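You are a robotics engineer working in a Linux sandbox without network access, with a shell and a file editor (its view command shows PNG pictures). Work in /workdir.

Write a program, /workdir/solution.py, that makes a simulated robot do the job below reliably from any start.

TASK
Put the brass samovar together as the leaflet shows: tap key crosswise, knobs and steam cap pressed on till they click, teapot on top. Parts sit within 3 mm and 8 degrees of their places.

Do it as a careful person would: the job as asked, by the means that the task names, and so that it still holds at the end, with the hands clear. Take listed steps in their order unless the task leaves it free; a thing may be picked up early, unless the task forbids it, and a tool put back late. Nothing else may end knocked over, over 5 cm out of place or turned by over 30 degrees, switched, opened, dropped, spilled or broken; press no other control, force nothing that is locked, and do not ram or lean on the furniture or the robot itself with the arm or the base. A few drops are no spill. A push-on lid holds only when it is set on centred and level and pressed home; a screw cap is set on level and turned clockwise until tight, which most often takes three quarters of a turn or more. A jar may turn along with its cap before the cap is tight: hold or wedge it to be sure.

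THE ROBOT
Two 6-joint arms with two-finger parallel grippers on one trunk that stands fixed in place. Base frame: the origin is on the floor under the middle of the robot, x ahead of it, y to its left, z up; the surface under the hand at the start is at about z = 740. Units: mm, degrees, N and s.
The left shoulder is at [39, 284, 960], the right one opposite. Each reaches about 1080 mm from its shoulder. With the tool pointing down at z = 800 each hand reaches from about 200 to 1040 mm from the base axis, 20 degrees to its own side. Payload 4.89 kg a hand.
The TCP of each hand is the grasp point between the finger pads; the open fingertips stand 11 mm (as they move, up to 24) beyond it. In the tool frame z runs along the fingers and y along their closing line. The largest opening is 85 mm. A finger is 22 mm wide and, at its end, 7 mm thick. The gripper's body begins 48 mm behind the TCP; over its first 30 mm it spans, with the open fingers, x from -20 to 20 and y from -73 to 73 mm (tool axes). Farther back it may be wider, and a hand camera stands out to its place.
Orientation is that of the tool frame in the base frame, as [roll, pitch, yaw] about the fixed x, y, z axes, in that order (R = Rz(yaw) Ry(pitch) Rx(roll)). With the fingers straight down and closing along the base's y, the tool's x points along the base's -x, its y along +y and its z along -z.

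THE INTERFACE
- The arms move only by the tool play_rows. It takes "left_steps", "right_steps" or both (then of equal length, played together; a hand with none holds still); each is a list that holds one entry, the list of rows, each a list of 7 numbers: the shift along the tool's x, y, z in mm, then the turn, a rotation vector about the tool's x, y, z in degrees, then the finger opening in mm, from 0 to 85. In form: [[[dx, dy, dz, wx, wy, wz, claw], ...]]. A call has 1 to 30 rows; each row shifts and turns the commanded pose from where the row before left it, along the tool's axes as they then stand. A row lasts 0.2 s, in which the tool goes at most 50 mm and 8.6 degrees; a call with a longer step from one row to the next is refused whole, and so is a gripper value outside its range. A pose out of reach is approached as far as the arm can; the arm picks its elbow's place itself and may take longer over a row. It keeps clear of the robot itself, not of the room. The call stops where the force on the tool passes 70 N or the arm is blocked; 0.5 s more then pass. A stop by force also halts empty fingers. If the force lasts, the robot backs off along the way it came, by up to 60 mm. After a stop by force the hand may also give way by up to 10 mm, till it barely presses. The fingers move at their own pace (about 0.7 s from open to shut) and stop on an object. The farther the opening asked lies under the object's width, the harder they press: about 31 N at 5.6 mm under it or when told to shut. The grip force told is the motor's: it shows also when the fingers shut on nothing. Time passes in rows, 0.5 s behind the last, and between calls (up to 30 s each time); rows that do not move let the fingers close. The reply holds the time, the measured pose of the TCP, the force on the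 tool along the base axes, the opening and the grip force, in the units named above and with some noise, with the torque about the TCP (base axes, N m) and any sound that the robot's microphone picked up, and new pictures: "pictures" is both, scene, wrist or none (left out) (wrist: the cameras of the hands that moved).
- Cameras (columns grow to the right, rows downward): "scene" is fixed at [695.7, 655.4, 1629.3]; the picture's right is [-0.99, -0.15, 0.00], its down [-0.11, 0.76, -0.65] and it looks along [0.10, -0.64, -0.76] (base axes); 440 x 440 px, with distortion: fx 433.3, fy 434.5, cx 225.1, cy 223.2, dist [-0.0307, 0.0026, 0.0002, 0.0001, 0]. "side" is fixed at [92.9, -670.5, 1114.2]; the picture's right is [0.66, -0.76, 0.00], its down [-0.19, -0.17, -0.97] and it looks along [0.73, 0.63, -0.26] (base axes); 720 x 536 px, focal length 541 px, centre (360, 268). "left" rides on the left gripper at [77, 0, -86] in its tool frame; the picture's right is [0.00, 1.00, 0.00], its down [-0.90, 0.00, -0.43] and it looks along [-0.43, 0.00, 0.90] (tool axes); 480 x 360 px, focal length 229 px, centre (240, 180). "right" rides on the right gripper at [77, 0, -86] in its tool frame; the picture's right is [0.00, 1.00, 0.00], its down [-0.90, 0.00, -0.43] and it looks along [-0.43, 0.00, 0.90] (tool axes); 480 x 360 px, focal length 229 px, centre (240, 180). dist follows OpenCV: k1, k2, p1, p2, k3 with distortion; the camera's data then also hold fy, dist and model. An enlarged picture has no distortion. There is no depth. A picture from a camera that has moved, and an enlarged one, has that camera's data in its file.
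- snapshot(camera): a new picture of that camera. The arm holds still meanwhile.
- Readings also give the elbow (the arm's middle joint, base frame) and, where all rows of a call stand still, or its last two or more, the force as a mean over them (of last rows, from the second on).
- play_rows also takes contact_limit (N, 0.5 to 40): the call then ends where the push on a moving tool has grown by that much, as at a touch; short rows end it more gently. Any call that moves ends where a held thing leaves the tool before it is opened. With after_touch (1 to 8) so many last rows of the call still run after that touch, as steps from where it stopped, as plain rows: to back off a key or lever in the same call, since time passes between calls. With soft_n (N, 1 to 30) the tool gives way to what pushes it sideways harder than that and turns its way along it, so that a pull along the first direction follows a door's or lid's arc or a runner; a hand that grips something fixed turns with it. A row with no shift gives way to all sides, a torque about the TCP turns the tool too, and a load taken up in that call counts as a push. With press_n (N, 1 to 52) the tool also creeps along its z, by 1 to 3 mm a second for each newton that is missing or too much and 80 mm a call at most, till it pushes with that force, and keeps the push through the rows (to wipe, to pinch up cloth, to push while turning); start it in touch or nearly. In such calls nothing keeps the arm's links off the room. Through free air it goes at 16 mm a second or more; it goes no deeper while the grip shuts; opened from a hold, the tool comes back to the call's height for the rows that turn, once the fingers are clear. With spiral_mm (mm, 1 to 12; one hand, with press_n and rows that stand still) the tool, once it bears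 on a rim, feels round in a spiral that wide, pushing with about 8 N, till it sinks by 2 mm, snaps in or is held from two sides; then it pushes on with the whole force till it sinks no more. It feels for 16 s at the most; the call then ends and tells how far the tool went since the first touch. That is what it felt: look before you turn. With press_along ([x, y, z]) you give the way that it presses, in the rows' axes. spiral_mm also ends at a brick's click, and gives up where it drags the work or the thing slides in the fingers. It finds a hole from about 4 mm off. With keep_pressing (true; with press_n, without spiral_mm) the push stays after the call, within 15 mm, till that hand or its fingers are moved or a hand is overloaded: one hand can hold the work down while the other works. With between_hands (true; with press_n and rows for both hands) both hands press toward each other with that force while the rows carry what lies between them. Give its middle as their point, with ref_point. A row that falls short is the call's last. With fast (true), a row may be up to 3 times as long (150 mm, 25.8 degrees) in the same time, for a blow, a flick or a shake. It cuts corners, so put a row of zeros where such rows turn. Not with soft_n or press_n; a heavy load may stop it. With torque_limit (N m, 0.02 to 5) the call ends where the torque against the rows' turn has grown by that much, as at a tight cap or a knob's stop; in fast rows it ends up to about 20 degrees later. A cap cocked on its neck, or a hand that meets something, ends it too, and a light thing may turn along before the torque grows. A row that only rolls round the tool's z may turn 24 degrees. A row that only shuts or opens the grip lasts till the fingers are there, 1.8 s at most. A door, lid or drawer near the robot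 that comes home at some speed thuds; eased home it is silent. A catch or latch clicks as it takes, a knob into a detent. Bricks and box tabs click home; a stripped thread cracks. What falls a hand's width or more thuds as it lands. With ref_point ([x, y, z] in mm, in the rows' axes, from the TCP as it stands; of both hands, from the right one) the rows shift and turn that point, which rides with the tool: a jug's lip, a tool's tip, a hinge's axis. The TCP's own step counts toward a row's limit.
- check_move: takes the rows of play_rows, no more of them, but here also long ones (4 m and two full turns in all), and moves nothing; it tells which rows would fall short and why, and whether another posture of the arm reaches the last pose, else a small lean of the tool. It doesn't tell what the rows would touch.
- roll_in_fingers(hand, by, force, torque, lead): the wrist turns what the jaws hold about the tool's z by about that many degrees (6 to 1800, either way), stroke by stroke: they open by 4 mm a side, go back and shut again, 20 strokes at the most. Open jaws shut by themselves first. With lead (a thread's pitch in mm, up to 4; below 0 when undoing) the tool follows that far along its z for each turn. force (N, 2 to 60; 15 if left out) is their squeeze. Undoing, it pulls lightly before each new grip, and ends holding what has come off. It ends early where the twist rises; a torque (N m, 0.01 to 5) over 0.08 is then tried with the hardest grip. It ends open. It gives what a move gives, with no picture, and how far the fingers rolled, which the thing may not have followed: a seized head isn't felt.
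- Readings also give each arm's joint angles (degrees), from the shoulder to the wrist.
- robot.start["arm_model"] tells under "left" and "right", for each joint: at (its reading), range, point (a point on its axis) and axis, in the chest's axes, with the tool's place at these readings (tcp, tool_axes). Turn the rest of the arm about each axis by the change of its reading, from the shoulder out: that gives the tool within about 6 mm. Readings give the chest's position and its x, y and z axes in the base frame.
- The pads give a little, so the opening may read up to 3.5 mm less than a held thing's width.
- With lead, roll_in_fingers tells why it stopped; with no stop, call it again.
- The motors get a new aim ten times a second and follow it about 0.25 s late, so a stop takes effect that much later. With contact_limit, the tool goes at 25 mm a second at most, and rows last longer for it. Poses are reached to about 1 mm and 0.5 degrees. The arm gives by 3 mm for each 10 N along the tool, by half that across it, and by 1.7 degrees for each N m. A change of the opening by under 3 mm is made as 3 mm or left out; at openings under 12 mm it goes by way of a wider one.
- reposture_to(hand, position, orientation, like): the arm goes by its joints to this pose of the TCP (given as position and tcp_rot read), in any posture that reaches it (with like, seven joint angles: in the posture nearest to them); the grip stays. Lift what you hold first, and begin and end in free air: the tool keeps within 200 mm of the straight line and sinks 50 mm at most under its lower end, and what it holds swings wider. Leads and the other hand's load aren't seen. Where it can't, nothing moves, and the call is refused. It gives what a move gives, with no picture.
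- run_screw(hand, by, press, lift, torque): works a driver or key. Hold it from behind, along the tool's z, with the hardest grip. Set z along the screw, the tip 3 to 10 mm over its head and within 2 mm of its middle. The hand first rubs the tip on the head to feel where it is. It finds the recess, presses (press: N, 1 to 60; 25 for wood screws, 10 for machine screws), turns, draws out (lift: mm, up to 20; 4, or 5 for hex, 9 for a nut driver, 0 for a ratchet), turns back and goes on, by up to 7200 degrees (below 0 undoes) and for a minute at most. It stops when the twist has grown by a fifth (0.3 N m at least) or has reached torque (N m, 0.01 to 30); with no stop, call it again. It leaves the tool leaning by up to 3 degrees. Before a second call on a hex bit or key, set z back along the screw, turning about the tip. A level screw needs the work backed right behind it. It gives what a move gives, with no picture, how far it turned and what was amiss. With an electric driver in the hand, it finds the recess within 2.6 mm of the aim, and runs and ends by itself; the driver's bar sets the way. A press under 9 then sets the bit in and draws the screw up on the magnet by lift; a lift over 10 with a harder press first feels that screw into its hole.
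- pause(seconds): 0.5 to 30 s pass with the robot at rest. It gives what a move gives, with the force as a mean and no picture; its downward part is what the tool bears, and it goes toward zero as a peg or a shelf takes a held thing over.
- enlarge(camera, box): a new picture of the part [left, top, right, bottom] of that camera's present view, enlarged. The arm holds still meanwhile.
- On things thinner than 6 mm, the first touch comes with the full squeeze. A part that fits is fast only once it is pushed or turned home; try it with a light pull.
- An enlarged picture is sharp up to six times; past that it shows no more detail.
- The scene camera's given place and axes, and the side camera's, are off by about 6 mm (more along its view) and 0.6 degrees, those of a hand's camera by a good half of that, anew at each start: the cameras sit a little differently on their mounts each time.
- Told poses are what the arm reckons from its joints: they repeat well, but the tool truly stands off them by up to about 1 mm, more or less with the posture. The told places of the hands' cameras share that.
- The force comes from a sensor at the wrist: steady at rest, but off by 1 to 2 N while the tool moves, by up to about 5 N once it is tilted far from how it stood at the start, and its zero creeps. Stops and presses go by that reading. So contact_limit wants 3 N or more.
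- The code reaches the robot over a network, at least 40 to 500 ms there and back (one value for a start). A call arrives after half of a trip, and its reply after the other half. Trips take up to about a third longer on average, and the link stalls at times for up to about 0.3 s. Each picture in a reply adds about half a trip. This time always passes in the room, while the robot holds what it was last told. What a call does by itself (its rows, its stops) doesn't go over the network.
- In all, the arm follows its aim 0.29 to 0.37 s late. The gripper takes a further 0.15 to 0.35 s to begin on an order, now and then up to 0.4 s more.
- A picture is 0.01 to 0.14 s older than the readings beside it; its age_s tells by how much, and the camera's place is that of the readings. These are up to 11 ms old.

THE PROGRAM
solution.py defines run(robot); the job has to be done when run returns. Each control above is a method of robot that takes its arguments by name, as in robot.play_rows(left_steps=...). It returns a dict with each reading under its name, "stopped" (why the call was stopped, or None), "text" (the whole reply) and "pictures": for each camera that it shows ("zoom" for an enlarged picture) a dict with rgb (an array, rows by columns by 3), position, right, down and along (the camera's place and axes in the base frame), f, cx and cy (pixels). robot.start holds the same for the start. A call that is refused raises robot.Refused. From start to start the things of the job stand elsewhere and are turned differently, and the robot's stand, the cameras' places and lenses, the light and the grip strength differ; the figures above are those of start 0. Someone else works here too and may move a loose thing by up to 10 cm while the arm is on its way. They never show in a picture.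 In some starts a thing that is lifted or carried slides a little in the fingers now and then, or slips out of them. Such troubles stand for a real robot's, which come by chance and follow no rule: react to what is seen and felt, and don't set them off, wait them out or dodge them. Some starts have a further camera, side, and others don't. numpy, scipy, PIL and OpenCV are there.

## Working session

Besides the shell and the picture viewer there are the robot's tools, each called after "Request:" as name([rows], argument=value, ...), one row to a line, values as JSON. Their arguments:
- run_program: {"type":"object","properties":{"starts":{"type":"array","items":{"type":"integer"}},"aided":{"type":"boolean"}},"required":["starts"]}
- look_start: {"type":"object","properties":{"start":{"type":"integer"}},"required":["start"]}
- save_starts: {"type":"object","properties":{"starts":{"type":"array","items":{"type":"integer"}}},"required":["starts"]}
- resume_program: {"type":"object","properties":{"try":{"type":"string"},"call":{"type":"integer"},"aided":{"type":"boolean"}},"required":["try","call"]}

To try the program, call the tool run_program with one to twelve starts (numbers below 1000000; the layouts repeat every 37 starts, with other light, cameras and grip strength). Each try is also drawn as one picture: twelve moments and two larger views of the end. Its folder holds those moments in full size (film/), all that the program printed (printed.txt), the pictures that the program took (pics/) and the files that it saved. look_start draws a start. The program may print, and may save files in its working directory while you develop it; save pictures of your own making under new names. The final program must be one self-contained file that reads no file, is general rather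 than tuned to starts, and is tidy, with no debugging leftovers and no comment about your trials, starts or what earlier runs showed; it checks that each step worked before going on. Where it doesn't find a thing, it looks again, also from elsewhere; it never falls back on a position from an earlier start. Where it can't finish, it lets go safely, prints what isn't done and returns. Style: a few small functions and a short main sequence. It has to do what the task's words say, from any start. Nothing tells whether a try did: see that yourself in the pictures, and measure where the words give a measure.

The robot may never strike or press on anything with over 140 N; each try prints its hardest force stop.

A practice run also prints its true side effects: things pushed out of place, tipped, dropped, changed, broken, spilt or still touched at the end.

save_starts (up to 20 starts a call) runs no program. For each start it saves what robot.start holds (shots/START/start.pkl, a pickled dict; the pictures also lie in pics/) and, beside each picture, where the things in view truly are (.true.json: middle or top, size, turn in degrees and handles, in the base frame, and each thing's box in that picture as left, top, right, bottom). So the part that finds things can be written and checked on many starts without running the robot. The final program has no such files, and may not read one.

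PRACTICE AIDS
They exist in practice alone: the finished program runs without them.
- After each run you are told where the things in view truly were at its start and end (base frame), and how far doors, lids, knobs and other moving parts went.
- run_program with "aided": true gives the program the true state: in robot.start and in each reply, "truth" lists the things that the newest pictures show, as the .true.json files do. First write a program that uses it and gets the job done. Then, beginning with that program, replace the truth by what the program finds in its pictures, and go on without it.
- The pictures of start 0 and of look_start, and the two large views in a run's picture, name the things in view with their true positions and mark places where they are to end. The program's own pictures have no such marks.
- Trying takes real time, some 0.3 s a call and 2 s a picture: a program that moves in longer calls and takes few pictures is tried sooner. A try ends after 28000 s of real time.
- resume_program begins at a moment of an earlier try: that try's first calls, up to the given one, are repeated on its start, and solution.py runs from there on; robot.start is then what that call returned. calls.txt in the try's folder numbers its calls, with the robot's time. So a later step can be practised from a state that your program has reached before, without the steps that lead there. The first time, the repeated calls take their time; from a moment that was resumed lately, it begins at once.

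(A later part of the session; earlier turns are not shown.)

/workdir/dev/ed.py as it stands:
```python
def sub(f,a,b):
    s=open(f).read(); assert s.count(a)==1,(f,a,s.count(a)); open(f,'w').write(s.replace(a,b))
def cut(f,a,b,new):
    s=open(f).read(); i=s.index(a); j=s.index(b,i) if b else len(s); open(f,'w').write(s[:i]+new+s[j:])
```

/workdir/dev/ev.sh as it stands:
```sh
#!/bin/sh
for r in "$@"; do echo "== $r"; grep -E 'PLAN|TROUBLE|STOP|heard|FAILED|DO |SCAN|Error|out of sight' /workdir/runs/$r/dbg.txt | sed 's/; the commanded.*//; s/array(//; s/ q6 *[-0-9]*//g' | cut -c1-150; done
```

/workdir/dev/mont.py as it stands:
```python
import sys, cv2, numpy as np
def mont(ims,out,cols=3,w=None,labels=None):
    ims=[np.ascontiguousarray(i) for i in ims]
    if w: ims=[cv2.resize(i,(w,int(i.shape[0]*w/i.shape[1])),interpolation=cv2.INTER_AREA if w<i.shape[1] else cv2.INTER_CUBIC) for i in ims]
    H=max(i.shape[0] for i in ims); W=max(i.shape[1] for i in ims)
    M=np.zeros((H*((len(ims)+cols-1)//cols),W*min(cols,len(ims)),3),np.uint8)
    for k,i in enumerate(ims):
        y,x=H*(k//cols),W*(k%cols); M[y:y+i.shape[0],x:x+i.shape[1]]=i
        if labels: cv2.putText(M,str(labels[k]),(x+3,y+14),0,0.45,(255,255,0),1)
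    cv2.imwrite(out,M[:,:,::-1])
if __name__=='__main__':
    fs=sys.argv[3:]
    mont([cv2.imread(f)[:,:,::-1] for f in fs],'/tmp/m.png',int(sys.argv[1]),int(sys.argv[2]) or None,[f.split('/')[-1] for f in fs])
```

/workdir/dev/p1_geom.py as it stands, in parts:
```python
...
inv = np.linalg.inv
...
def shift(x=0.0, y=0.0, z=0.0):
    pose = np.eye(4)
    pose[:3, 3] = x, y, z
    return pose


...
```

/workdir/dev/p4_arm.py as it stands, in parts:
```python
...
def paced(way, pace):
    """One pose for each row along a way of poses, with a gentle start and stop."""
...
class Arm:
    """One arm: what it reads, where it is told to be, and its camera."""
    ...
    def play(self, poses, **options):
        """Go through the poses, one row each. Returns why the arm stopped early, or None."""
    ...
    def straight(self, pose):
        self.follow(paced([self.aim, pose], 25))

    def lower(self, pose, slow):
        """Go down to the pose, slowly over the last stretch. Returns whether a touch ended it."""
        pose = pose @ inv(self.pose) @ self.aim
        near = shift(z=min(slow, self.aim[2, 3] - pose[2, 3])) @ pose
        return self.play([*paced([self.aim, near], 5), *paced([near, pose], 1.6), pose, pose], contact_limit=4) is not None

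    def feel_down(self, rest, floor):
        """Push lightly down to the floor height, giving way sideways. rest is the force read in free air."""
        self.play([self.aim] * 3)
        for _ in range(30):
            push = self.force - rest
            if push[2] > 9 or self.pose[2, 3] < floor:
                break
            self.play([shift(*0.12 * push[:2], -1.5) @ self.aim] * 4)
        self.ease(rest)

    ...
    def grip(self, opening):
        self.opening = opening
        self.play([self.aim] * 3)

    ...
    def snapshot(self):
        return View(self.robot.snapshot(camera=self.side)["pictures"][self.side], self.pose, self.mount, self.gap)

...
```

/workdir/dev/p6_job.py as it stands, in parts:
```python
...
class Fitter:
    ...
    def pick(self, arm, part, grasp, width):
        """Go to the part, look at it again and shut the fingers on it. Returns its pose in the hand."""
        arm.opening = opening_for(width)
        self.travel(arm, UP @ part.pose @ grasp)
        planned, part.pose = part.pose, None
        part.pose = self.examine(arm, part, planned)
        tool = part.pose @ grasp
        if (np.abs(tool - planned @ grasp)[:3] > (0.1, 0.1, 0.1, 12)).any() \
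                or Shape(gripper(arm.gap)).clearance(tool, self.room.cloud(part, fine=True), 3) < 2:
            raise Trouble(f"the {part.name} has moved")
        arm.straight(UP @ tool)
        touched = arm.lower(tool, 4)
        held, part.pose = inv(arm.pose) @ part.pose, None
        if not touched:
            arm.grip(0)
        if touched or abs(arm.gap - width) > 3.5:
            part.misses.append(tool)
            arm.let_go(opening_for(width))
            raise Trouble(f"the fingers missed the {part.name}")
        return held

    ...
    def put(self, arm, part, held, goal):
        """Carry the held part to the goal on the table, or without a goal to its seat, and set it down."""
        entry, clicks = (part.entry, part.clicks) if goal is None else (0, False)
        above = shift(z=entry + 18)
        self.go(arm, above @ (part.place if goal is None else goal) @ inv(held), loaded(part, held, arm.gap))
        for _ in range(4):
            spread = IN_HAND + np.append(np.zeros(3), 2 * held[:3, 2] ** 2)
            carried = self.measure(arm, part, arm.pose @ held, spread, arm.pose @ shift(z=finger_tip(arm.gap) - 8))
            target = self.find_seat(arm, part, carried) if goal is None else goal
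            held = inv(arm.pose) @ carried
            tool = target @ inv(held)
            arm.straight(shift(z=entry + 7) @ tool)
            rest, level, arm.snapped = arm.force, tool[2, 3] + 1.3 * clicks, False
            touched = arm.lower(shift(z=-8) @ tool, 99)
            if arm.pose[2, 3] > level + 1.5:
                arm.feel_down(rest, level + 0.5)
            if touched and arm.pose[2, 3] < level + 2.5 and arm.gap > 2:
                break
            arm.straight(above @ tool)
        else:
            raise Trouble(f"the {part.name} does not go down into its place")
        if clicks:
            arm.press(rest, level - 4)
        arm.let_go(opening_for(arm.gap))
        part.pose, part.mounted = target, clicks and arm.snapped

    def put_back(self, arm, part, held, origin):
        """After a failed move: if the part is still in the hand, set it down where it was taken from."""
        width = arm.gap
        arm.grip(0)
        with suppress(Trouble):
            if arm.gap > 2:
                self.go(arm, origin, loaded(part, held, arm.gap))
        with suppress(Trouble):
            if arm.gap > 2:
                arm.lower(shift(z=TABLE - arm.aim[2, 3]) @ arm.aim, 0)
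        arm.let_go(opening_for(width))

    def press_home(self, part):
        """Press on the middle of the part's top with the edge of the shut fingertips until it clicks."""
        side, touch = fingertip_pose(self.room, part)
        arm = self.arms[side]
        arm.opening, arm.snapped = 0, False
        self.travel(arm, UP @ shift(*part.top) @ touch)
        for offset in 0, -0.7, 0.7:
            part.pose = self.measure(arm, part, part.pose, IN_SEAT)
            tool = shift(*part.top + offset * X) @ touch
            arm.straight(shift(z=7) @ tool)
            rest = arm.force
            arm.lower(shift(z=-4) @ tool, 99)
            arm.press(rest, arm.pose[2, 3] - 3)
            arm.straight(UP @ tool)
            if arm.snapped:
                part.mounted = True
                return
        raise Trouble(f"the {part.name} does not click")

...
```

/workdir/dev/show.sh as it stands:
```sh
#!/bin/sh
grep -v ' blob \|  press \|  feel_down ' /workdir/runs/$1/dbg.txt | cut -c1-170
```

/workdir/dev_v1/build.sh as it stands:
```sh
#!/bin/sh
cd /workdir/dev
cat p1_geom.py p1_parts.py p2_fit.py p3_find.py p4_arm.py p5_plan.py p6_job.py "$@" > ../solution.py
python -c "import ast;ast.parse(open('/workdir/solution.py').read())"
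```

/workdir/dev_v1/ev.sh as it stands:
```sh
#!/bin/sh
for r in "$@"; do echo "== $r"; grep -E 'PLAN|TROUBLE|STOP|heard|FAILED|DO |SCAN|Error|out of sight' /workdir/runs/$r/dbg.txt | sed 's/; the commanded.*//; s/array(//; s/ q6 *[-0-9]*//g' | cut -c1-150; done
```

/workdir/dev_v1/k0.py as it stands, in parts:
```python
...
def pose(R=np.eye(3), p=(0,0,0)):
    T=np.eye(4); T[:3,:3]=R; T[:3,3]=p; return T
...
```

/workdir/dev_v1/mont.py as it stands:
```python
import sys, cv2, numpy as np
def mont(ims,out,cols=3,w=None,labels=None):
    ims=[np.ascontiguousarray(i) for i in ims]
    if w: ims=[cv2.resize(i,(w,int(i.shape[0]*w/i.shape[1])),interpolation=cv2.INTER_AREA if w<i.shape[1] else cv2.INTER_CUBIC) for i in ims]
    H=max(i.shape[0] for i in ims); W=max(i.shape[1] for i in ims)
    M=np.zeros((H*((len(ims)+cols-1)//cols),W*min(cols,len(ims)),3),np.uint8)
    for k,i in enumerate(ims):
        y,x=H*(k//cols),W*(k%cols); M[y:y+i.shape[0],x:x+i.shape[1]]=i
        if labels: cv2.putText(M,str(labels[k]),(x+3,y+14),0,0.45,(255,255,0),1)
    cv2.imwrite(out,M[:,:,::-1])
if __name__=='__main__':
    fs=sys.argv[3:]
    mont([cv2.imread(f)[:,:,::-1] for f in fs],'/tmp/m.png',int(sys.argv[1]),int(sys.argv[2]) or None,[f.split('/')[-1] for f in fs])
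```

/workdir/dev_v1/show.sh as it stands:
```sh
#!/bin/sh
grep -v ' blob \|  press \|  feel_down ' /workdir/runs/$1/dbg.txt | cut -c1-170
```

```bash
cd /workdir/dev && ./ev.sh 022_start6 022_start5 | cut -c1-140; ./show.sh 022_start6 | sed -n 1,200p | grep -n -A32 'PLAN urn'
```

```text
== 022_start6
   16 #7 SCAN left [ 650.2  340.3 1109.9] missing 12
   31 #24 SCAN left [ 650.6   90.3 1109.9] missing 4
   45 #36 SCAN right [ 649.9 -339.5 1110.7] missing 2
   52 #42 SCAN right [ 649.7  -89.5 1110.2] missing 0
   52 #43 PLAN grate left w 12 SEAT az-20 tilt20 sp34 -> az-30 tilt20 sp51 0.2s
   90 #58 PLAN left knob left w 21.8 ('rest', [795.5, 300.2, 750.9]), 0) az-128 tilt0 sp43 -> az90 tilt0 sp59 1.5s
  121 #70 PLAN steam cap right w 16.9 ('rest', [648.8, -86.6, 748.4]), 0) az-32 tilt0 sp55 -> az-60 tilt0 sp61 1.9s
  156 #83 PLAN urn left w 44.8 SEAT az-37 tilt20 sp45 -> az10 tilt20 sp51 0.2s
  194 #98 PLAN tap key left w 35 SEAT az-7 tilt0 sp44 -> az-24 tilt0 sp57 0.1s
  228 #112 PLAN lid right w 56.8 SEAT az137 tilt10 sp54 -> az-40 tilt10 sp33 1.5s
  280 #129 TROUBLE in move : the lid does not sit right
  280 #129 PLAN lid left w 56.8 SEAT az-45 tilt10 sp43 -> az-50 tilt10 sp42 1.6s
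  325 #145 PLAN left knob left w 21.8 SEAT az0 tilt50 sp39 -> az-65 tilt40 sp42 0.2s
  361 #161     press z 949.8 to go [-1.2 -1.  -9.4] F [ 0.1  1.4 15.7] gap 21.4  ['heard: snap']
  366 #164 PLAN right knob right w 21.8 SEAT az162 tilt40 sp51 -> az55 tilt50 sp40 0.2s
  391 #172     SLIP at [ 750.7 -124.9  920.1]  in row 17 (right hand): the h ['heard: thud']
  391 #172 DO put_back
  396 #175 TROUBLE in move : the part slipped out of the right hand
  400 #176 SCAN right [ 650.2 -339.4 1110.4] missing 1
  400 #178 PLAN right knob right w 21.8 SEAT az-112 tilt10 sp56 -> az55 tilt80 sp24 1.9s
  451 #204 DO press_home
  470 #213     press z 972.0 to go [ -0.4  -0.4 -11.8] F [-1.4 -2.2 19.2] gap 0.0  ['heard: snap']
  473 #215 PLAN steam cap right w 16.9 ('rest', [ 648.7, -153.6,  748.4]), 0) az-60 tilt0 sp61 -> az-120 tilt0 sp53 6.8s
  506 #227 PLAN steam cap right w 16.9 ('rest', [660. , 100.2, 740. ]), 1) az150 tilt60 sp39 -> az60 tilt30 sp55 6.7s
  542 #239 PLAN steam cap left w 16.9 SEAT az-120 tilt20 sp56 -> az-14 tilt20 sp45 0.3s
  583 #255     press z 945.6 to go [-0.2  0.1 -7.4] F [ 1.1  0.3 12.1] gap 16.8  ['heard: snap']
  588 #258 PLAN crown right w 74 SEAT az-110 tilt10 sp52 -> az25 tilt10 sp40 0.1s
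  600 #261   look table crown sup 0.01 0.01 0.01 d [ 4.9 -3.4  0.1] [ 0.  0. -0.] at [ 679.2 -302.1  739.9] FAILED
  600 #261 TROUBLE in move : the crown is not where it should be
  607 #262 SCAN right [ 649.6 -340.1 1110.7] missing 1
  607 #264 PLAN crown right w 74 SEAT az110 tilt10 sp62 -> az25 tilt10 sp40 0.2s
  642 #278 PLAN teapot right w 47.6 SEAT az-166 tilt10 sp53 -> az45 tilt10 sp19 0.2s
  668 #288   look seat  crown sup 0.71 d [-0.3  0.4 -0. ] [-0. -0. -0.] at [819.7   1.3 934.5] FAILED
  678 #293 PLAN teapot lid left w 16 SEAT az30 tilt20 sp58 -> az-25 tilt20 sp47 0.4s
  704 #301 DO put_back
  709 #304 TROUBLE in move : the part slipped out of the left hand
  714 #305 SCAN left [ 650.3  340.  1109.8] missing 1
  714 #307 PLAN teapot lid left w 16 SEAT az30 tilt20 sp58 -> az-25 tilt20 sp47 0.4s
== 022_start5
   16 #7 SCAN left [ 649.4  339.9 1110. ] missing 12
   29 #22 SCAN left [ 650.2   90.4 1110.1] missing 5
   44 #40 SCAN right [ 650.3 -339.7 1110.1] missing 1
   50 #44 SCAN right [ 649.7  -89.5 1110. ] missing 0
   50 #45 PLAN grate left w 12 SEAT az110 tilt10 sp61 -> az-30 tilt10 sp25 0.2s
   91 #61 PLAN steam cap right w 26 ('rest', [ 706.6, -171.2,  748.4]), 0) az11 tilt20 sp37 -> az30 tilt0 sp62 1.8s
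  129 #74 PLAN urn left w 44.8 SEAT az-18 tilt20 sp49 -> az-30 tilt20 sp35 0.2s
  167 #89 PLAN tap key right w 35 SEAT az-34 tilt20 sp54 -> az0 tilt20 sp60 0.3s
  207 #104 PLAN lid right w 56.8 SEAT az-41 tilt10 sp44 -> az30 tilt10 sp35 0.2s
  245 #119 PLAN left knob left w 21.8 SEAT az171 tilt20 sp33 -> az-39 tilt70 sp49 0.5s
  285 #134     press z 943.0 to go [ 0.7 -0.3 -5.3] F [-1.5 -2.4 11.4] gap 22.0  ['heard: snap']
  290 #137 PLAN right knob right w 21.8 SEAT az-133 tilt30 sp52 -> az50 tilt60 sp34 0.3s
  340 #161     press z 944.4 to go [  0.4   0.9 -11.2] F [-5.6 -0.2 19.7] gap 22.0  ['heard: snap']
  345 #164 PLAN steam cap right w 16.9 ('rest', [700. ,  80.2, 740. ]), 1) az-60 tilt60 sp13 -> az50 tilt30 sp55 8.8s
  382 #176 PLAN steam cap right w 16.9 SEAT az60 tilt20 sp54 -> az21 tilt20 sp36 0.3s
  420 #195     press z 943.3 to go [ -0.2  -0.2 -13.5] F [-0.9  0.1 21.4] gap 16.8  ['heard: snap']
  426 #198 PLAN crown right w 74 SEAT az30 tilt20 sp56 -> az21 tilt20 sp47 1.6s
  472 #218 PLAN teapot right w 47.6 SEAT az-97 tilt20 sp53 -> az21 tilt20 sp41 0.2s
  519 #239 PLAN teapot lid right w 16 SEAT az50 tilt20 sp35 -> az21 tilt20 sp40 0.2s
29:  156 #83 PLAN urn left w 44.8 SEAT az-37 tilt20 q6 -40 sp45 -> az10 tilt20 q6 32 sp51 0.2s
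30-  166 #86   look table urn sup 0.82 0.82 0.82 d [-0.2  0.5  0.7] [-0. -0. -0.] at [955.7 291.  739.9] 
31-  166 #86   TURN urn None
32-  174 #88     lower z 902.0 to go [0.8 1.1 0.1] F [1.3 0.2 0.5] gap 59.1  
33-  183 #92   look hand  urn sup 0.84 0.84 0.84 d [ 0.4 -0.3  0.4] [ 0.5 -0.7  2.4] at [820.4  -0.7 819.6] 
34-  183 #93   look seat  stand sup 0.74 0.74 0.74 d [-0.1 -0.2  0. ] [ 0. -0. -0.] at [819.3  -0.5 739.9] 
35-  190 #95     lower z 943.8 to go [-0.1  0.4 -7.8] F [ 0.7  0.5 -4.1] gap 44.9 touch 
36-  194 #98   look put   urn sup 0.84 0.85 0.85 d [0.  0.1 0.1] [0.  0.1 0.1] at [819.4  -0.5 781. ] 
37-  194 #98   TURN urn None
38-  194 #98 PLAN tap key left w 35 SEAT az-7 tilt0 q6 113 sp44 -> az-24 tilt0 q6 23 sp57 0.1s
39-  200 #100   look table tap key sup 0.79 0.79 0.79 d [0.1 0.  0.3] [0.  0.  0.3] at [655.9 341.3 740.2] 
40-  207 #102     lower z 787.6 to go [-0.4 -1.4 -0.7] F [0.3 0.1 0.3] gap 48.8  
41-  217 #106   look hand  tap key sup 0.74 0.74 0.74 d [-0.  -0.3  1. ] [-2.5 -0.6 -0.3] at [729.3   1.3 858. ] 
42-  217 #107   look seat  urn sup 0.82 0.81 0.81 d [0.5 0.1 0.1] [-0.   0.   0.1] at [819.8  -0.4 781. ] 
43-  225 #109     lower z 868.8 to go [ 0.  -1.7 -7.7] F [ 0.6 -0.3  1. ] gap 34.6 touch 
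44-  228 #112   look put   tap key sup 0.78 0.78 0.78 d [-0.5  0.8 -0.3] [ 0.2 -0.2 -0.2] at [729.    0.1 821. ] 
45-  228 #112 PLAN lid right w 56.8 SEAT az137 tilt10 q6 50 sp54 -> az-40 tilt10 q6 -118 sp33 1.5s
46-  241 #115   look table lid sup 0.72 0.72 0.72 d [0.7 1.3 2.4] [-0.   0.   0.3] at [ 768.1 -161.6  740.3] 
47-  241 #115   look table lid sup 0.72 0.72 0.72 d [-0.   0.   0.2] [-0. -0. -0.] at [ 768.  -161.6  740.4] 
48-  248 #117     lower z 772.7 to go [ 0.1  0.4 -0.7] F [-0.3 -0.3  1.1] gap 71.0  
49-  266 #122   look hand  lid sup 0.77 0.77 0.77 d [ 0.6 -0.4  0.2] [-0.1 -0.3 -0. ] at [820.4  -0.9 961.4] 
50-  266 #123   look seat  urn sup 0.89 0.89 0.89 d [0.1 0.6 0.1] [-0.  0. -0.] at [819.9   0.2 781. ] 
51-  276 #126     lower z 937.8 to go [ 0.1  0.2 -9.9] F [-0.5 -0.7 -0.5] gap 56.1 touch 
52-  280 #129   look put   lid sup 0.61 0.63 0.61 d [-0.7  0.8  0.7] [0.  0.  0.1] at [819.2   1.  905.5] 
53-  280 #129   TURN lid 4
54-  280 #129   look put   lid sup 0.72 0.72 0.72 d [-0.  0.  0.] [-0.   0.   1.1] at [819.2   1.  905.5] 
55-  280 #129 TROUBLE in move : the lid does not sit right
56-  280 #129 PLAN lid left w 56.8 SEAT az-45 tilt10 q6 -26 sp43 -> az-50 tilt10 q6 -31 sp42 1.6s
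57-  294 #132   look put   lid sup 0.76 0.76 0.76 d [-0.3  0.  -1.1] [-0.3 -0.1 -0. ] at [818.8   1.  904.4] 
58-  294 #132   look put   lid sup 0.76 0.76 0.76 d [ 0. -0. -0.] [-0. -0. -0.] at [818.9   1.  904.4] 
59-  301 #134     lower z 936.1 to go [1.7 0.6 1.8] F [ 0.6 -0.2  0.2] gap 71.6  
60-  310 #138   look hand  lid sup 0.77 0.77 0.77 d [-0.2 -0.4 -0.1] [-0.   0.1  0.1] at [820.4  -0.3 960.8] 
61-  310 #139   look seat  urn sup 0.80 0.79 0.79 d [-0.3  0.2  0. ] [-0.   0.   4.9] at [819.6   0.5 780.9] 
```

```bash
cd /workdir/dev && sed -n '/#112 PLAN lid/,/#145 PLAN/p' ../runs/022_start6/dbg.txt | cut -c1-170; cd ../runs/022_start6; sed -n 112,135p calls.txt | cut -c1-200; python ../../dev/mont.py 3 480 f122.jpg f123.jpg f129.jpg f132.jpg f138.jpg f139.jpg
```

```text
  228 #112 PLAN lid right w 56.8 SEAT az137 tilt10 q6 50 sp54 -> az-40 tilt10 q6 -118 sp33 1.5s
  241 #115   look table lid sup 0.72 0.72 0.72 d [0.7 1.3 2.4] [-0.   0.   0.3] at [ 768.1 -161.6  740.3] 
  241 #115   look table lid sup 0.72 0.72 0.72 d [-0.   0.   0.2] [-0. -0. -0.] at [ 768.  -161.6  740.4] 
  248 #117     lower z 772.7 to go [ 0.1  0.4 -0.7] F [-0.3 -0.3  1.1] gap 71.0  
  266 #122   look hand  lid sup 0.77 0.77 0.77 d [ 0.6 -0.4  0.2] [-0.1 -0.3 -0. ] at [820.4  -0.9 961.4] 
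  266 #123   look seat  urn sup 0.89 0.89 0.89 d [0.1 0.6 0.1] [-0.  0. -0.] at [819.9   0.2 781. ] 
  276 #126     lower z 937.8 to go [ 0.1  0.2 -9.9] F [-0.5 -0.7 -0.5] gap 56.1 touch 
  280 #129   look put   lid sup 0.61 0.63 0.61 d [-0.7  0.8  0.7] [0.  0.  0.1] at [819.2   1.  905.5] 
  280 #129   TURN lid 4
  280 #129   look put   lid sup 0.72 0.72 0.72 d [-0.  0.  0.] [-0.   0.   1.1] at [819.2   1.  905.5] 
  280 #129 TROUBLE in move : the lid does not sit right
  280 #129 PLAN lid left w 56.8 SEAT az-45 tilt10 q6 -26 sp43 -> az-50 tilt10 q6 -31 sp42 1.6s
  294 #132   look put   lid sup 0.76 0.76 0.76 d [-0.3  0.  -1.1] [-0.3 -0.1 -0. ] at [818.8   1.  904.4] 
  294 #132   look put   lid sup 0.76 0.76 0.76 d [ 0. -0. -0.] [-0. -0. -0.] at [818.9   1.  904.4] 
  301 #134     lower z 936.1 to go [1.7 0.6 1.8] F [ 0.6 -0.2  0.2] gap 71.6  
  310 #138   look hand  lid sup 0.77 0.77 0.77 d [-0.2 -0.4 -0.1] [-0.   0.1  0.1] at [820.4  -0.3 960.8] 
  310 #139   look seat  urn sup 0.80 0.79 0.79 d [-0.3  0.2  0. ] [-0.   0.   4.9] at [819.6   0.5 780.9] 
  321 #142     lower z 936.2 to go [-0.2 -0.4 -8.3] F [ 0.7 -0.3  0.9] gap 56.1 touch 
  325 #145   look put   lid sup 0.76 0.76 0.77 d [-0.7  0.9 -0.3] [-0.2 -0.  -0.1] at [819.    1.4 904.4] 
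  325 #145   look put   lid sup 0.77 0.77 0.77 d [-0.  0.  0.] [0. 0. 0.] at [819.    1.4 904.4] 
  325 #145 PLAN left knob left w 21.8 SEAT az0 tilt50 q6 -1 sp39 -> az-65 tilt40 q6 129 sp42 0.2s
112 228.7 s enlarge
113 235.9 s play_rows
114 241.0 s play_rows
115 241.2 s enlarge
116 243.5 s play_rows
117 247.9 s play_rows
118 249.9 s play_rows
119 251.4 s play_rows
120 262.8 s play_rows
121 266.0 s play_rows
122 266.2 s enlarge
123 266.6 s enlarge
124 268.4 s play_rows
125 275.2 s play_rows
126 276.5 s play_rows
127 278.3 s play_rows
128 280.2 s play_rows
129 280.4 s enlarge
130 288.9 s play_rows
131 294.5 s play_rows
132 294.7 s enlarge
133 297.0 s play_rows
134 301.2 s play_rows
135 303.8 s play_rows
```

View /tmp/m.png

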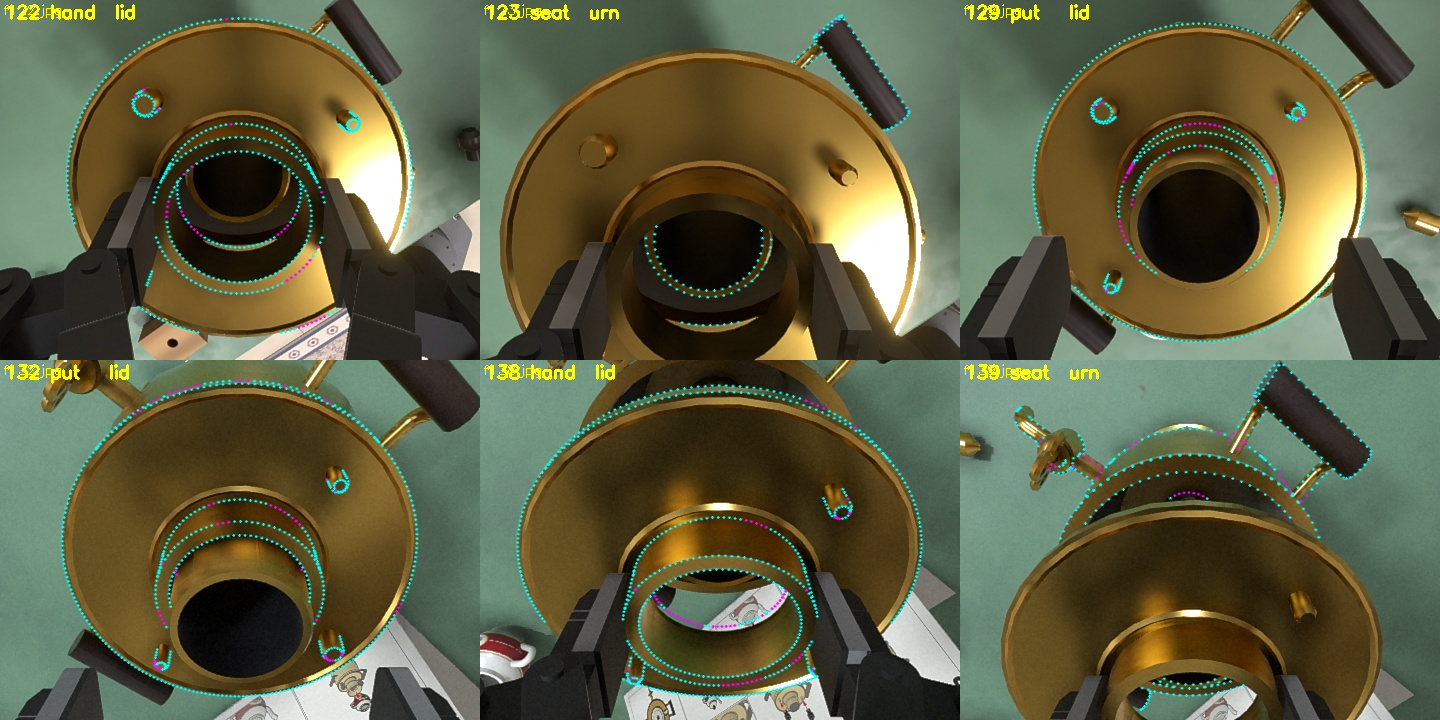

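```bash
cd /workdir/runs/022_start6; ls | grep -v '^f[0-9]*.jpg'; ls film | head -30; ls pics | sed -n 1,5p; ls pics | wc -l
```

```text
calls.txt
dbg.txt
film
film.png
log.pkl
pics
printed.txt
solution.py
00_0s.png
01_23s.png
02_57s.png
03_104s.png
04_136s.png
05_174s.png
06_218s.png
07_280s.png
08_348s.png
09_490s.png
10_614s.png
11_756s.png
000_left.json
000_left.png
000_right.json
000_right.png
000_scene.json
196
```

```bash
cd /workdir/dev && cp ../solution.py /tmp/sol_keep.py && cat p1_geom.py p1_parts.py p2_fit.py p3_find.py p4_arm.py > ../solution.py && cat >> ../solution.py <<'EOF'

def run(robot):
    r = robot.snapshot(camera="right")
    r0 = robot.pause(seconds=0.5)
    st = dict(r0); st["pictures"] = r["pictures"]
    class R: pass
    robot.start.update(st)
    arm = Arm(robot, "right"); arm.opening = 0
    ims = []
    def pic(l):
        im = robot.snapshot(camera="right")["pictures"]["right"]["rgb"].copy(); cv2.putText(im, l, (4,18), 0, .6, (255,255,0), 2); ims.append(im)
        print(l, arm.pose[:3,3].round(1), arm.force, arm.gap, [x for x in arm.text.split("\n") if 'torque' in x and 'right' in x])
    pic("start")
    z0 = arm.pose[2,3]
    for k in range(7):
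        s = arm.play(paced([arm.aim, shift(z=-7.5) @ arm.aim], 1.6), contact_limit=4)
        pic("down %d %s" % (k, bool(s)))
        if s: break
    arm.grip(70.8); pic("open")
    arm.straight(shift(z=55) @ arm.aim); pic("up")
    while len(ims) % 4: ims.append(0*ims[0])
    cv2.imwrite("all.jpg", np.vstack([np.hstack(ims[i:i+4]) for i in range(0,len(ims),4)])[...,::-1])
EOF
```

```text
(no output)
```

Request:
resume_program(try="022_start6", call=124)

```text
start 6: the program ran to its end; ended at 290 s after 21 calls; force stops 0; side effects: none; picture: runs/023_start6/film.png
truly, at the start (base frame, mm): fire grate middle [959.0, 85.0, 755.0], turned -93.0 degrees; samovar urn middle [937.0, 312.0, 824.0], turned -137.0 degrees; tap key middle [657.0, 342.0, 768.0], turned 29.0 degrees; samovar lid middle [767.0, -161.0, 753.0], turned 87.0 degrees; samovar crown middle [673.0, -299.0, 756.0], turned 45.0 degrees; small teapot middle [819.0, -412.0, 773.0], turned 64.0 degrees; small teapot lid middle [722.0, 120.0, 755.0], turned -28.0 degrees; lid knob middle [639.0, -149.0, 751.0], turned 162.0 degrees; lid knob middle [848.0, 110.0, 751.0], turned -104.0 degrees; steam cap middle [713.0, -32.0, 748.0], turned -32.0 degrees; key block middle [655.0, 230.0, 753.0], turned -90.0 degrees; samovar stand middle [820.0, 0.0, 767.0], turned -90.0 degrees
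truly, at the end (base frame, mm): fire grate middle [821.0, 0.0, 785.0], turned -103.0 degrees; samovar urn middle [792.0, 0.0, 865.0], turned -90.0 degrees; tap key middle [730.0, 0.0, 848.0], turned -90.0 degrees; samovar lid middle [819.0, 1.0, 918.0], turned -88.0 degrees; samovar crown middle [673.0, -299.0, 756.0], turned 45.0 degrees; small teapot middle [819.0, -412.0, 773.0], turned 64.0 degrees; small teapot lid middle [722.0, 120.0, 755.0], turned -28.0 degrees; lid knob middle [639.0, -149.0, 751.0], turned 162.0 degrees; lid knob middle [781.0, 301.0, 751.0], turned 90.0 degrees; steam cap middle [660.0, -78.0, 749.0], turned 120.0 degrees; samovar stand middle [820.0, 0.0, 767.0], turned -90.0 degrees; key block middle [655.0, 230.0, 753.0], turned -90.0 degrees; leaflet middle [1093.0, -211.0, 873.0], turned -88.0 degrees
start [818.4   1.4 983.3] [-0.48 -1.18 -1.53] 56.1 ['right_torque: [0.18, -0.08, 0.06]']
down 0 False [818.3   1.4 975.1] [-0.3 -0.5 -1.6] 56.1 ['right_torque: [0.06, -0.07, 0.02]']
down 1 False [818.2   1.5 968.1] [-0.6 -0.6 -1.1] 56.1 ['right_torque: [0.08, -0.07, 0.05]']
down 2 False [817.9   1.6 960.2] [-0.1 -1.2 -1.8] 56.1 ['right_torque: [0.15, -0.04, 0.06]']
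down 3 False [817.7   1.9 952.7] [-0.2 -0.8 -1.7] 56.1 ['right_torque: [0.12, -0.04, 0.05]']
down 4 False [817.6   2.2 945.4] [ 0.7 -1.9 -1.2] 56.1 ['right_torque: [0.15, -0.07, 0.05]']
down 5 False [817.5   2.4 938. ] [-0.1 -0.7 -1.4] 56.1 ['right_torque: [0.07, -0.03, 0.04]']
down 6 True [817.5   2.6 937.9] [-0.2 -0.7 -0.1] 56.1 ['right_torque: [0.1, -0.12, 0.03]']
open [817.5   2.5 937.8] [-0.46 -0.81 -0.29] 71.3 ['right_torque: [0.07, -0.05, 0.04]']
up [816.7   2.7 992.5] [-0.39 -1.23 -0.92] 71.3 ['right_torque: [0.12, -0.06, 0.04]']
```

View /workdir/runs/023_start6/all.jpg

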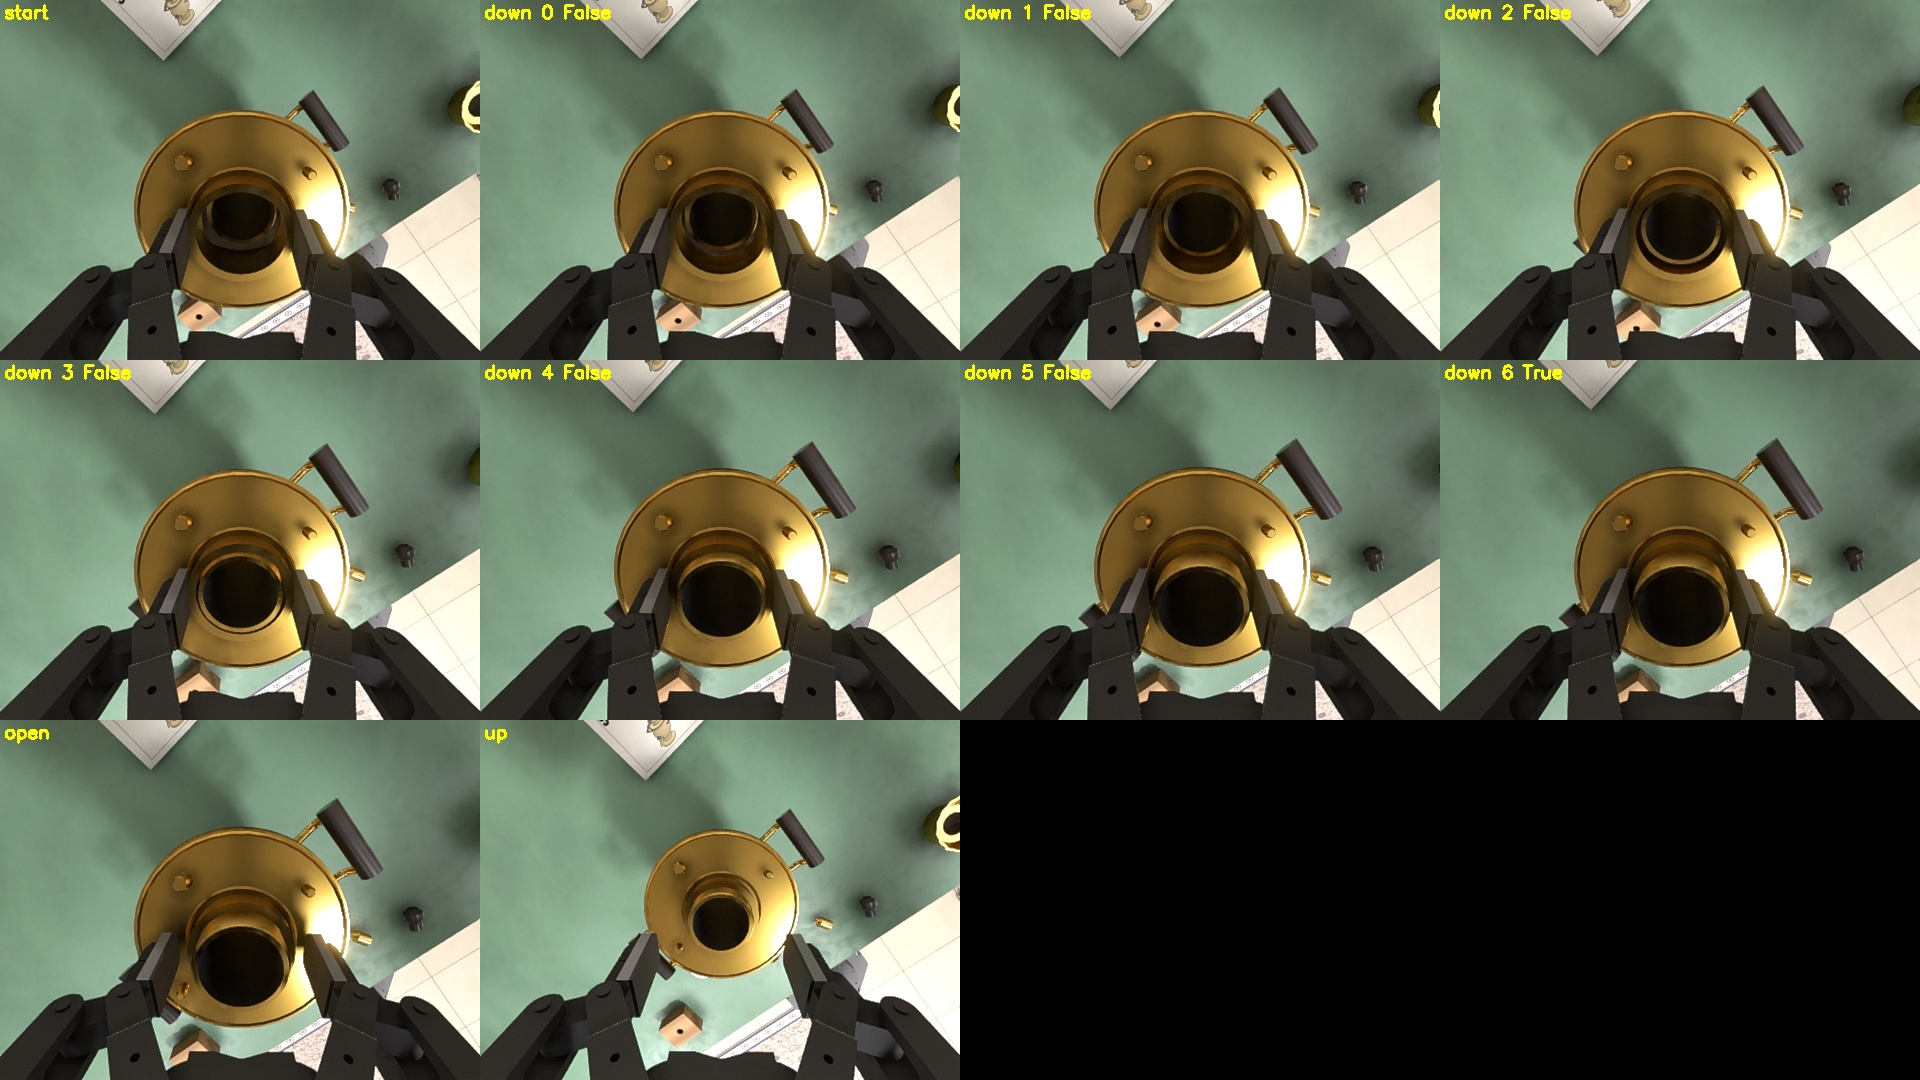

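```bash
cd /workdir && cat > solution.py <<'EOF'
def run(robot):
    print(robot.start["text"][-900:])
    robot.snapshot(camera="right")
EOF
```

```text
(no output)
```

Request:
resume_program(try="022_start6", call=126)

```text
start 6: the program ran to its end; ended at 277 s after 1 calls; force stops 0; side effects: sv lid is still touched; picture: runs/024_start6/film.png
truly, at the start (base frame, mm): fire grate middle [959.0, 85.0, 755.0], turned -93.0 degrees; samovar urn middle [937.0, 312.0, 824.0], turned -137.0 degrees; tap key middle [657.0, 342.0, 768.0], turned 29.0 degrees; samovar lid middle [767.0, -161.0, 753.0], turned 87.0 degrees; samovar crown middle [673.0, -299.0, 756.0], turned 45.0 degrees; small teapot middle [819.0, -412.0, 773.0], turned 64.0 degrees; small teapot lid middle [722.0, 120.0, 755.0], turned -28.0 degrees; lid knob middle [639.0, -149.0, 751.0], turned 162.0 degrees; lid knob middle [848.0, 110.0, 751.0], turned -104.0 degrees; steam cap middle [713.0, -32.0, 748.0], turned -32.0 degrees; key block middle [655.0, 230.0, 753.0], turned -90.0 degrees; samovar stand middle [820.0, 0.0, 767.0], turned -90.0 degrees
truly, at the end (base frame, mm): samovar urn middle [791.0, -1.0, 866.0], turned -87.0 degrees; tap key middle [729.0, -3.0, 849.0], turned -90.0 degrees; samovar lid middle [820.0, 2.0, 920.0], turned -85.0 degrees; samovar crown middle [673.0, -299.0, 756.0], turned 45.0 degrees; small teapot middle [819.0, -412.0, 773.0], turned 64.0 degrees; small teapot lid middle [722.0, 120.0, 755.0], turned -28.0 degrees; lid knob middle [639.0, -149.0, 751.0], turned 162.0 degrees; lid knob middle [781.0, 301.0, 751.0], turned 90.0 degrees; steam cap middle [660.0, -78.0, 749.0], turned 120.0 degrees; samovar stand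 middle [820.0, 0.0, 767.0], turned -90.0 degrees; key block middle [655.0, 230.0, 753.0], turned -90.0 degrees; leaflet middle [1093.0, -211.0, 873.0], turned -88.0 degrees
.5
left_position: [480.7, 449.9, 1121.9]
left_tcp_rot: [180.0, -0.5, 179.9]
left_ft_force: [0.0, -0.4, -0.3]
left_torque: [0.06, 0.01, 0.02]
left_finger_gap: 48.5
left_grasp_force: 0.1
left_joint angles: [-22.5, -12.2, 0.0, 103.7, 91.1, 90.2, -22.6]
left_elbow: [-19.9, 379.2, 1375.0]
right_position: [817.5, 1.5, 937.6]
right_tcp_rot: [-179.8, -10.6, -39.7]
right_ft_force: [-0.5, -0.7, -0.5]
right_torque: [0.16, -0.12, 0.06]
right_finger_gap: 56.1
right_grasp_force: 30.5
right_joint angles: [22.8, 55.5, 0.0, 39.4, 100.0, 99.3, -118.0]
right_elbow: [379.9, -278.1, 1200.2]
right joints allow a turn about the tool's z of: [290.0, -50.0]
chest position: [0.1, 0.1, 960.1]
chest axes: [[1.0, 0.0, 0.0], [0.0, 1.0, 0.0], [0.0, 0.0, 1.0]]
stopped in row 3 (right hand): the force on the tool changed by as much as was asked; the commanded pose now lies on the row's line, as far along as the tool got
```

Request:
resume_program(try="022_start6", call=127)

```text
start 6: the program ran to its end; ended at 279 s after 1 calls; force stops 0; side effects: none; picture: runs/025_start6/film.png
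truly, at the start (base frame, mm): fire grate middle [959.0, 85.0, 755.0], turned -93.0 degrees; samovar urn middle [937.0, 312.0, 824.0], turned -137.0 degrees; tap key middle [657.0, 342.0, 768.0], turned 29.0 degrees; samovar lid middle [767.0, -161.0, 753.0], turned 87.0 degrees; samovar crown middle [673.0, -299.0, 756.0], turned 45.0 degrees; small teapot middle [819.0, -412.0, 773.0], turned 64.0 degrees; small teapot lid middle [722.0, 120.0, 755.0], turned -28.0 degrees; lid knob middle [639.0, -149.0, 751.0], turned 162.0 degrees; lid knob middle [848.0, 110.0, 751.0], turned -104.0 degrees; steam cap middle [713.0, -32.0, 748.0], turned -32.0 degrees; key block middle [655.0, 230.0, 753.0], turned -90.0 degrees; samovar stand middle [820.0, 0.0, 767.0], turned -90.0 degrees
truly, at the end (base frame, mm): samovar urn middle [792.0, -2.0, 865.0], turned -85.0 degrees; tap key middle [731.0, -8.0, 848.0], turned -87.0 degrees; samovar lid middle [819.0, 1.0, 918.0], turned -85.0 degrees; samovar crown middle [673.0, -299.0, 756.0], turned 45.0 degrees; small teapot middle [819.0, -412.0, 773.0], turned 64.0 degrees; small teapot lid middle [722.0, 120.0, 755.0], turned -28.0 degrees; lid knob middle [639.0, -149.0, 751.0], turned 162.0 degrees; lid knob middle [781.0, 301.0, 751.0], turned 90.0 degrees; steam cap middle [660.0, -78.0, 749.0], turned 120.0 degrees; samovar stand middle [820.0, 0.0, 767.0], turned -90.0 degrees; key block middle [655.0, 230.0, 753.0], turned -90.0 degrees; leaflet middle [1093.0, -211.0, 873.0], turned -88.0 degrees
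t: 278.3
left_position: [480.7, 449.9, 1121.9]
left_tcp_rot: [180.0, -0.5, 179.9]
left_ft_force: [0.5, -0.2, -0.4]
left_mean force: [0.32, -0.28, 0.0]
left_torque: [0.03, 0.09, 0.0]
left_finger_gap: 48.5
left_grasp_force: 0.0
left_joint angles: [-22.5, -12.2, 0.0, 103.7, 91.1, 90.2, -22.6]
left_elbow: [-20.1, 379.0, 1374.9]
right_position: [817.7, 1.2, 937.7]
right_tcp_rot: [-179.8, -10.6, -39.7]
right_ft_force: [-0.2, -1.2, -0.8]
right_mean force: [0.21, -1.17, -0.78]
right_torque: [0.15, -0.05, 0.05]
right_finger_gap: 70.3
right_grasp_force: 0.2
right_joint angles: [22.8, 55.6, 0.0, 39.4, 100.0, 99.3, -118.0]
right_elbow: [380.0, -278.0, 1199.9]
right joints allow a turn about the tool's z of: [290.0, -50.0]
chest position: [0.1, 0.1, 960.1]
chest axes: [[1.0, 0.0, 0.0], [0.0, 1.0, 0.0], [0.0, 0.0, 1.0]]
```

```bash
cd /workdir/dev && python - <<'EOF'
from ed import *
cut('p4_arm.py','    def lower(self, pose, slow):','    def feel_down','''    def lower(self, pose, pace):
        """Go down to the pose at this pace, and slowly at the end. Returns whether a touch ended it."""
        pose = pose @ inv(self.pose) @ self.aim
        near = shift(z=min(12, self.aim[2, 3] - pose[2, 3])) @ pose
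        return self.play([*paced([self.aim, near], pace), *paced([near, pose], 0.9), pose, pose], contact_limit=4) is not None

''')
sub('p6_job.py','arm.lower(tool, 4)','arm.lower(tool, 5)')
sub('p6_job.py','arm.lower(shift(z=-8) @ tool, 99)','arm.lower(shift(z=-8) @ tool, 1.6)')
sub('p6_job.py','arm.lower(shift(z=-4) @ tool, 99)','arm.lower(shift(z=-4) @ tool, 1.6)')
sub('p6_job.py','@ arm.aim, 0)','@ arm.aim, 3)')
EOF
cat > ev.sh <<'EOF'
#!/bin/sh
# only the noteworthy lines
for r in "$@"; do echo "== $r $(grep -c PLAN /workdir/runs/$r/dbg.txt) plans, $(grep -c snap /workdir/runs/$r/dbg.txt) snaps"; grep -E 'TROUBLE|STOP|SLIP|thud|FAILED|DO press|Error|TURN [a-z ]* -?[0-9]' /workdir/runs/$r/dbg.txt | sed 's/; the commanded.*//; s/array(//; s/ q6 *[-0-9]*//g' | cut -c1-150; done
EOF
./build.sh dbg.py
```

```text
(no output)
```

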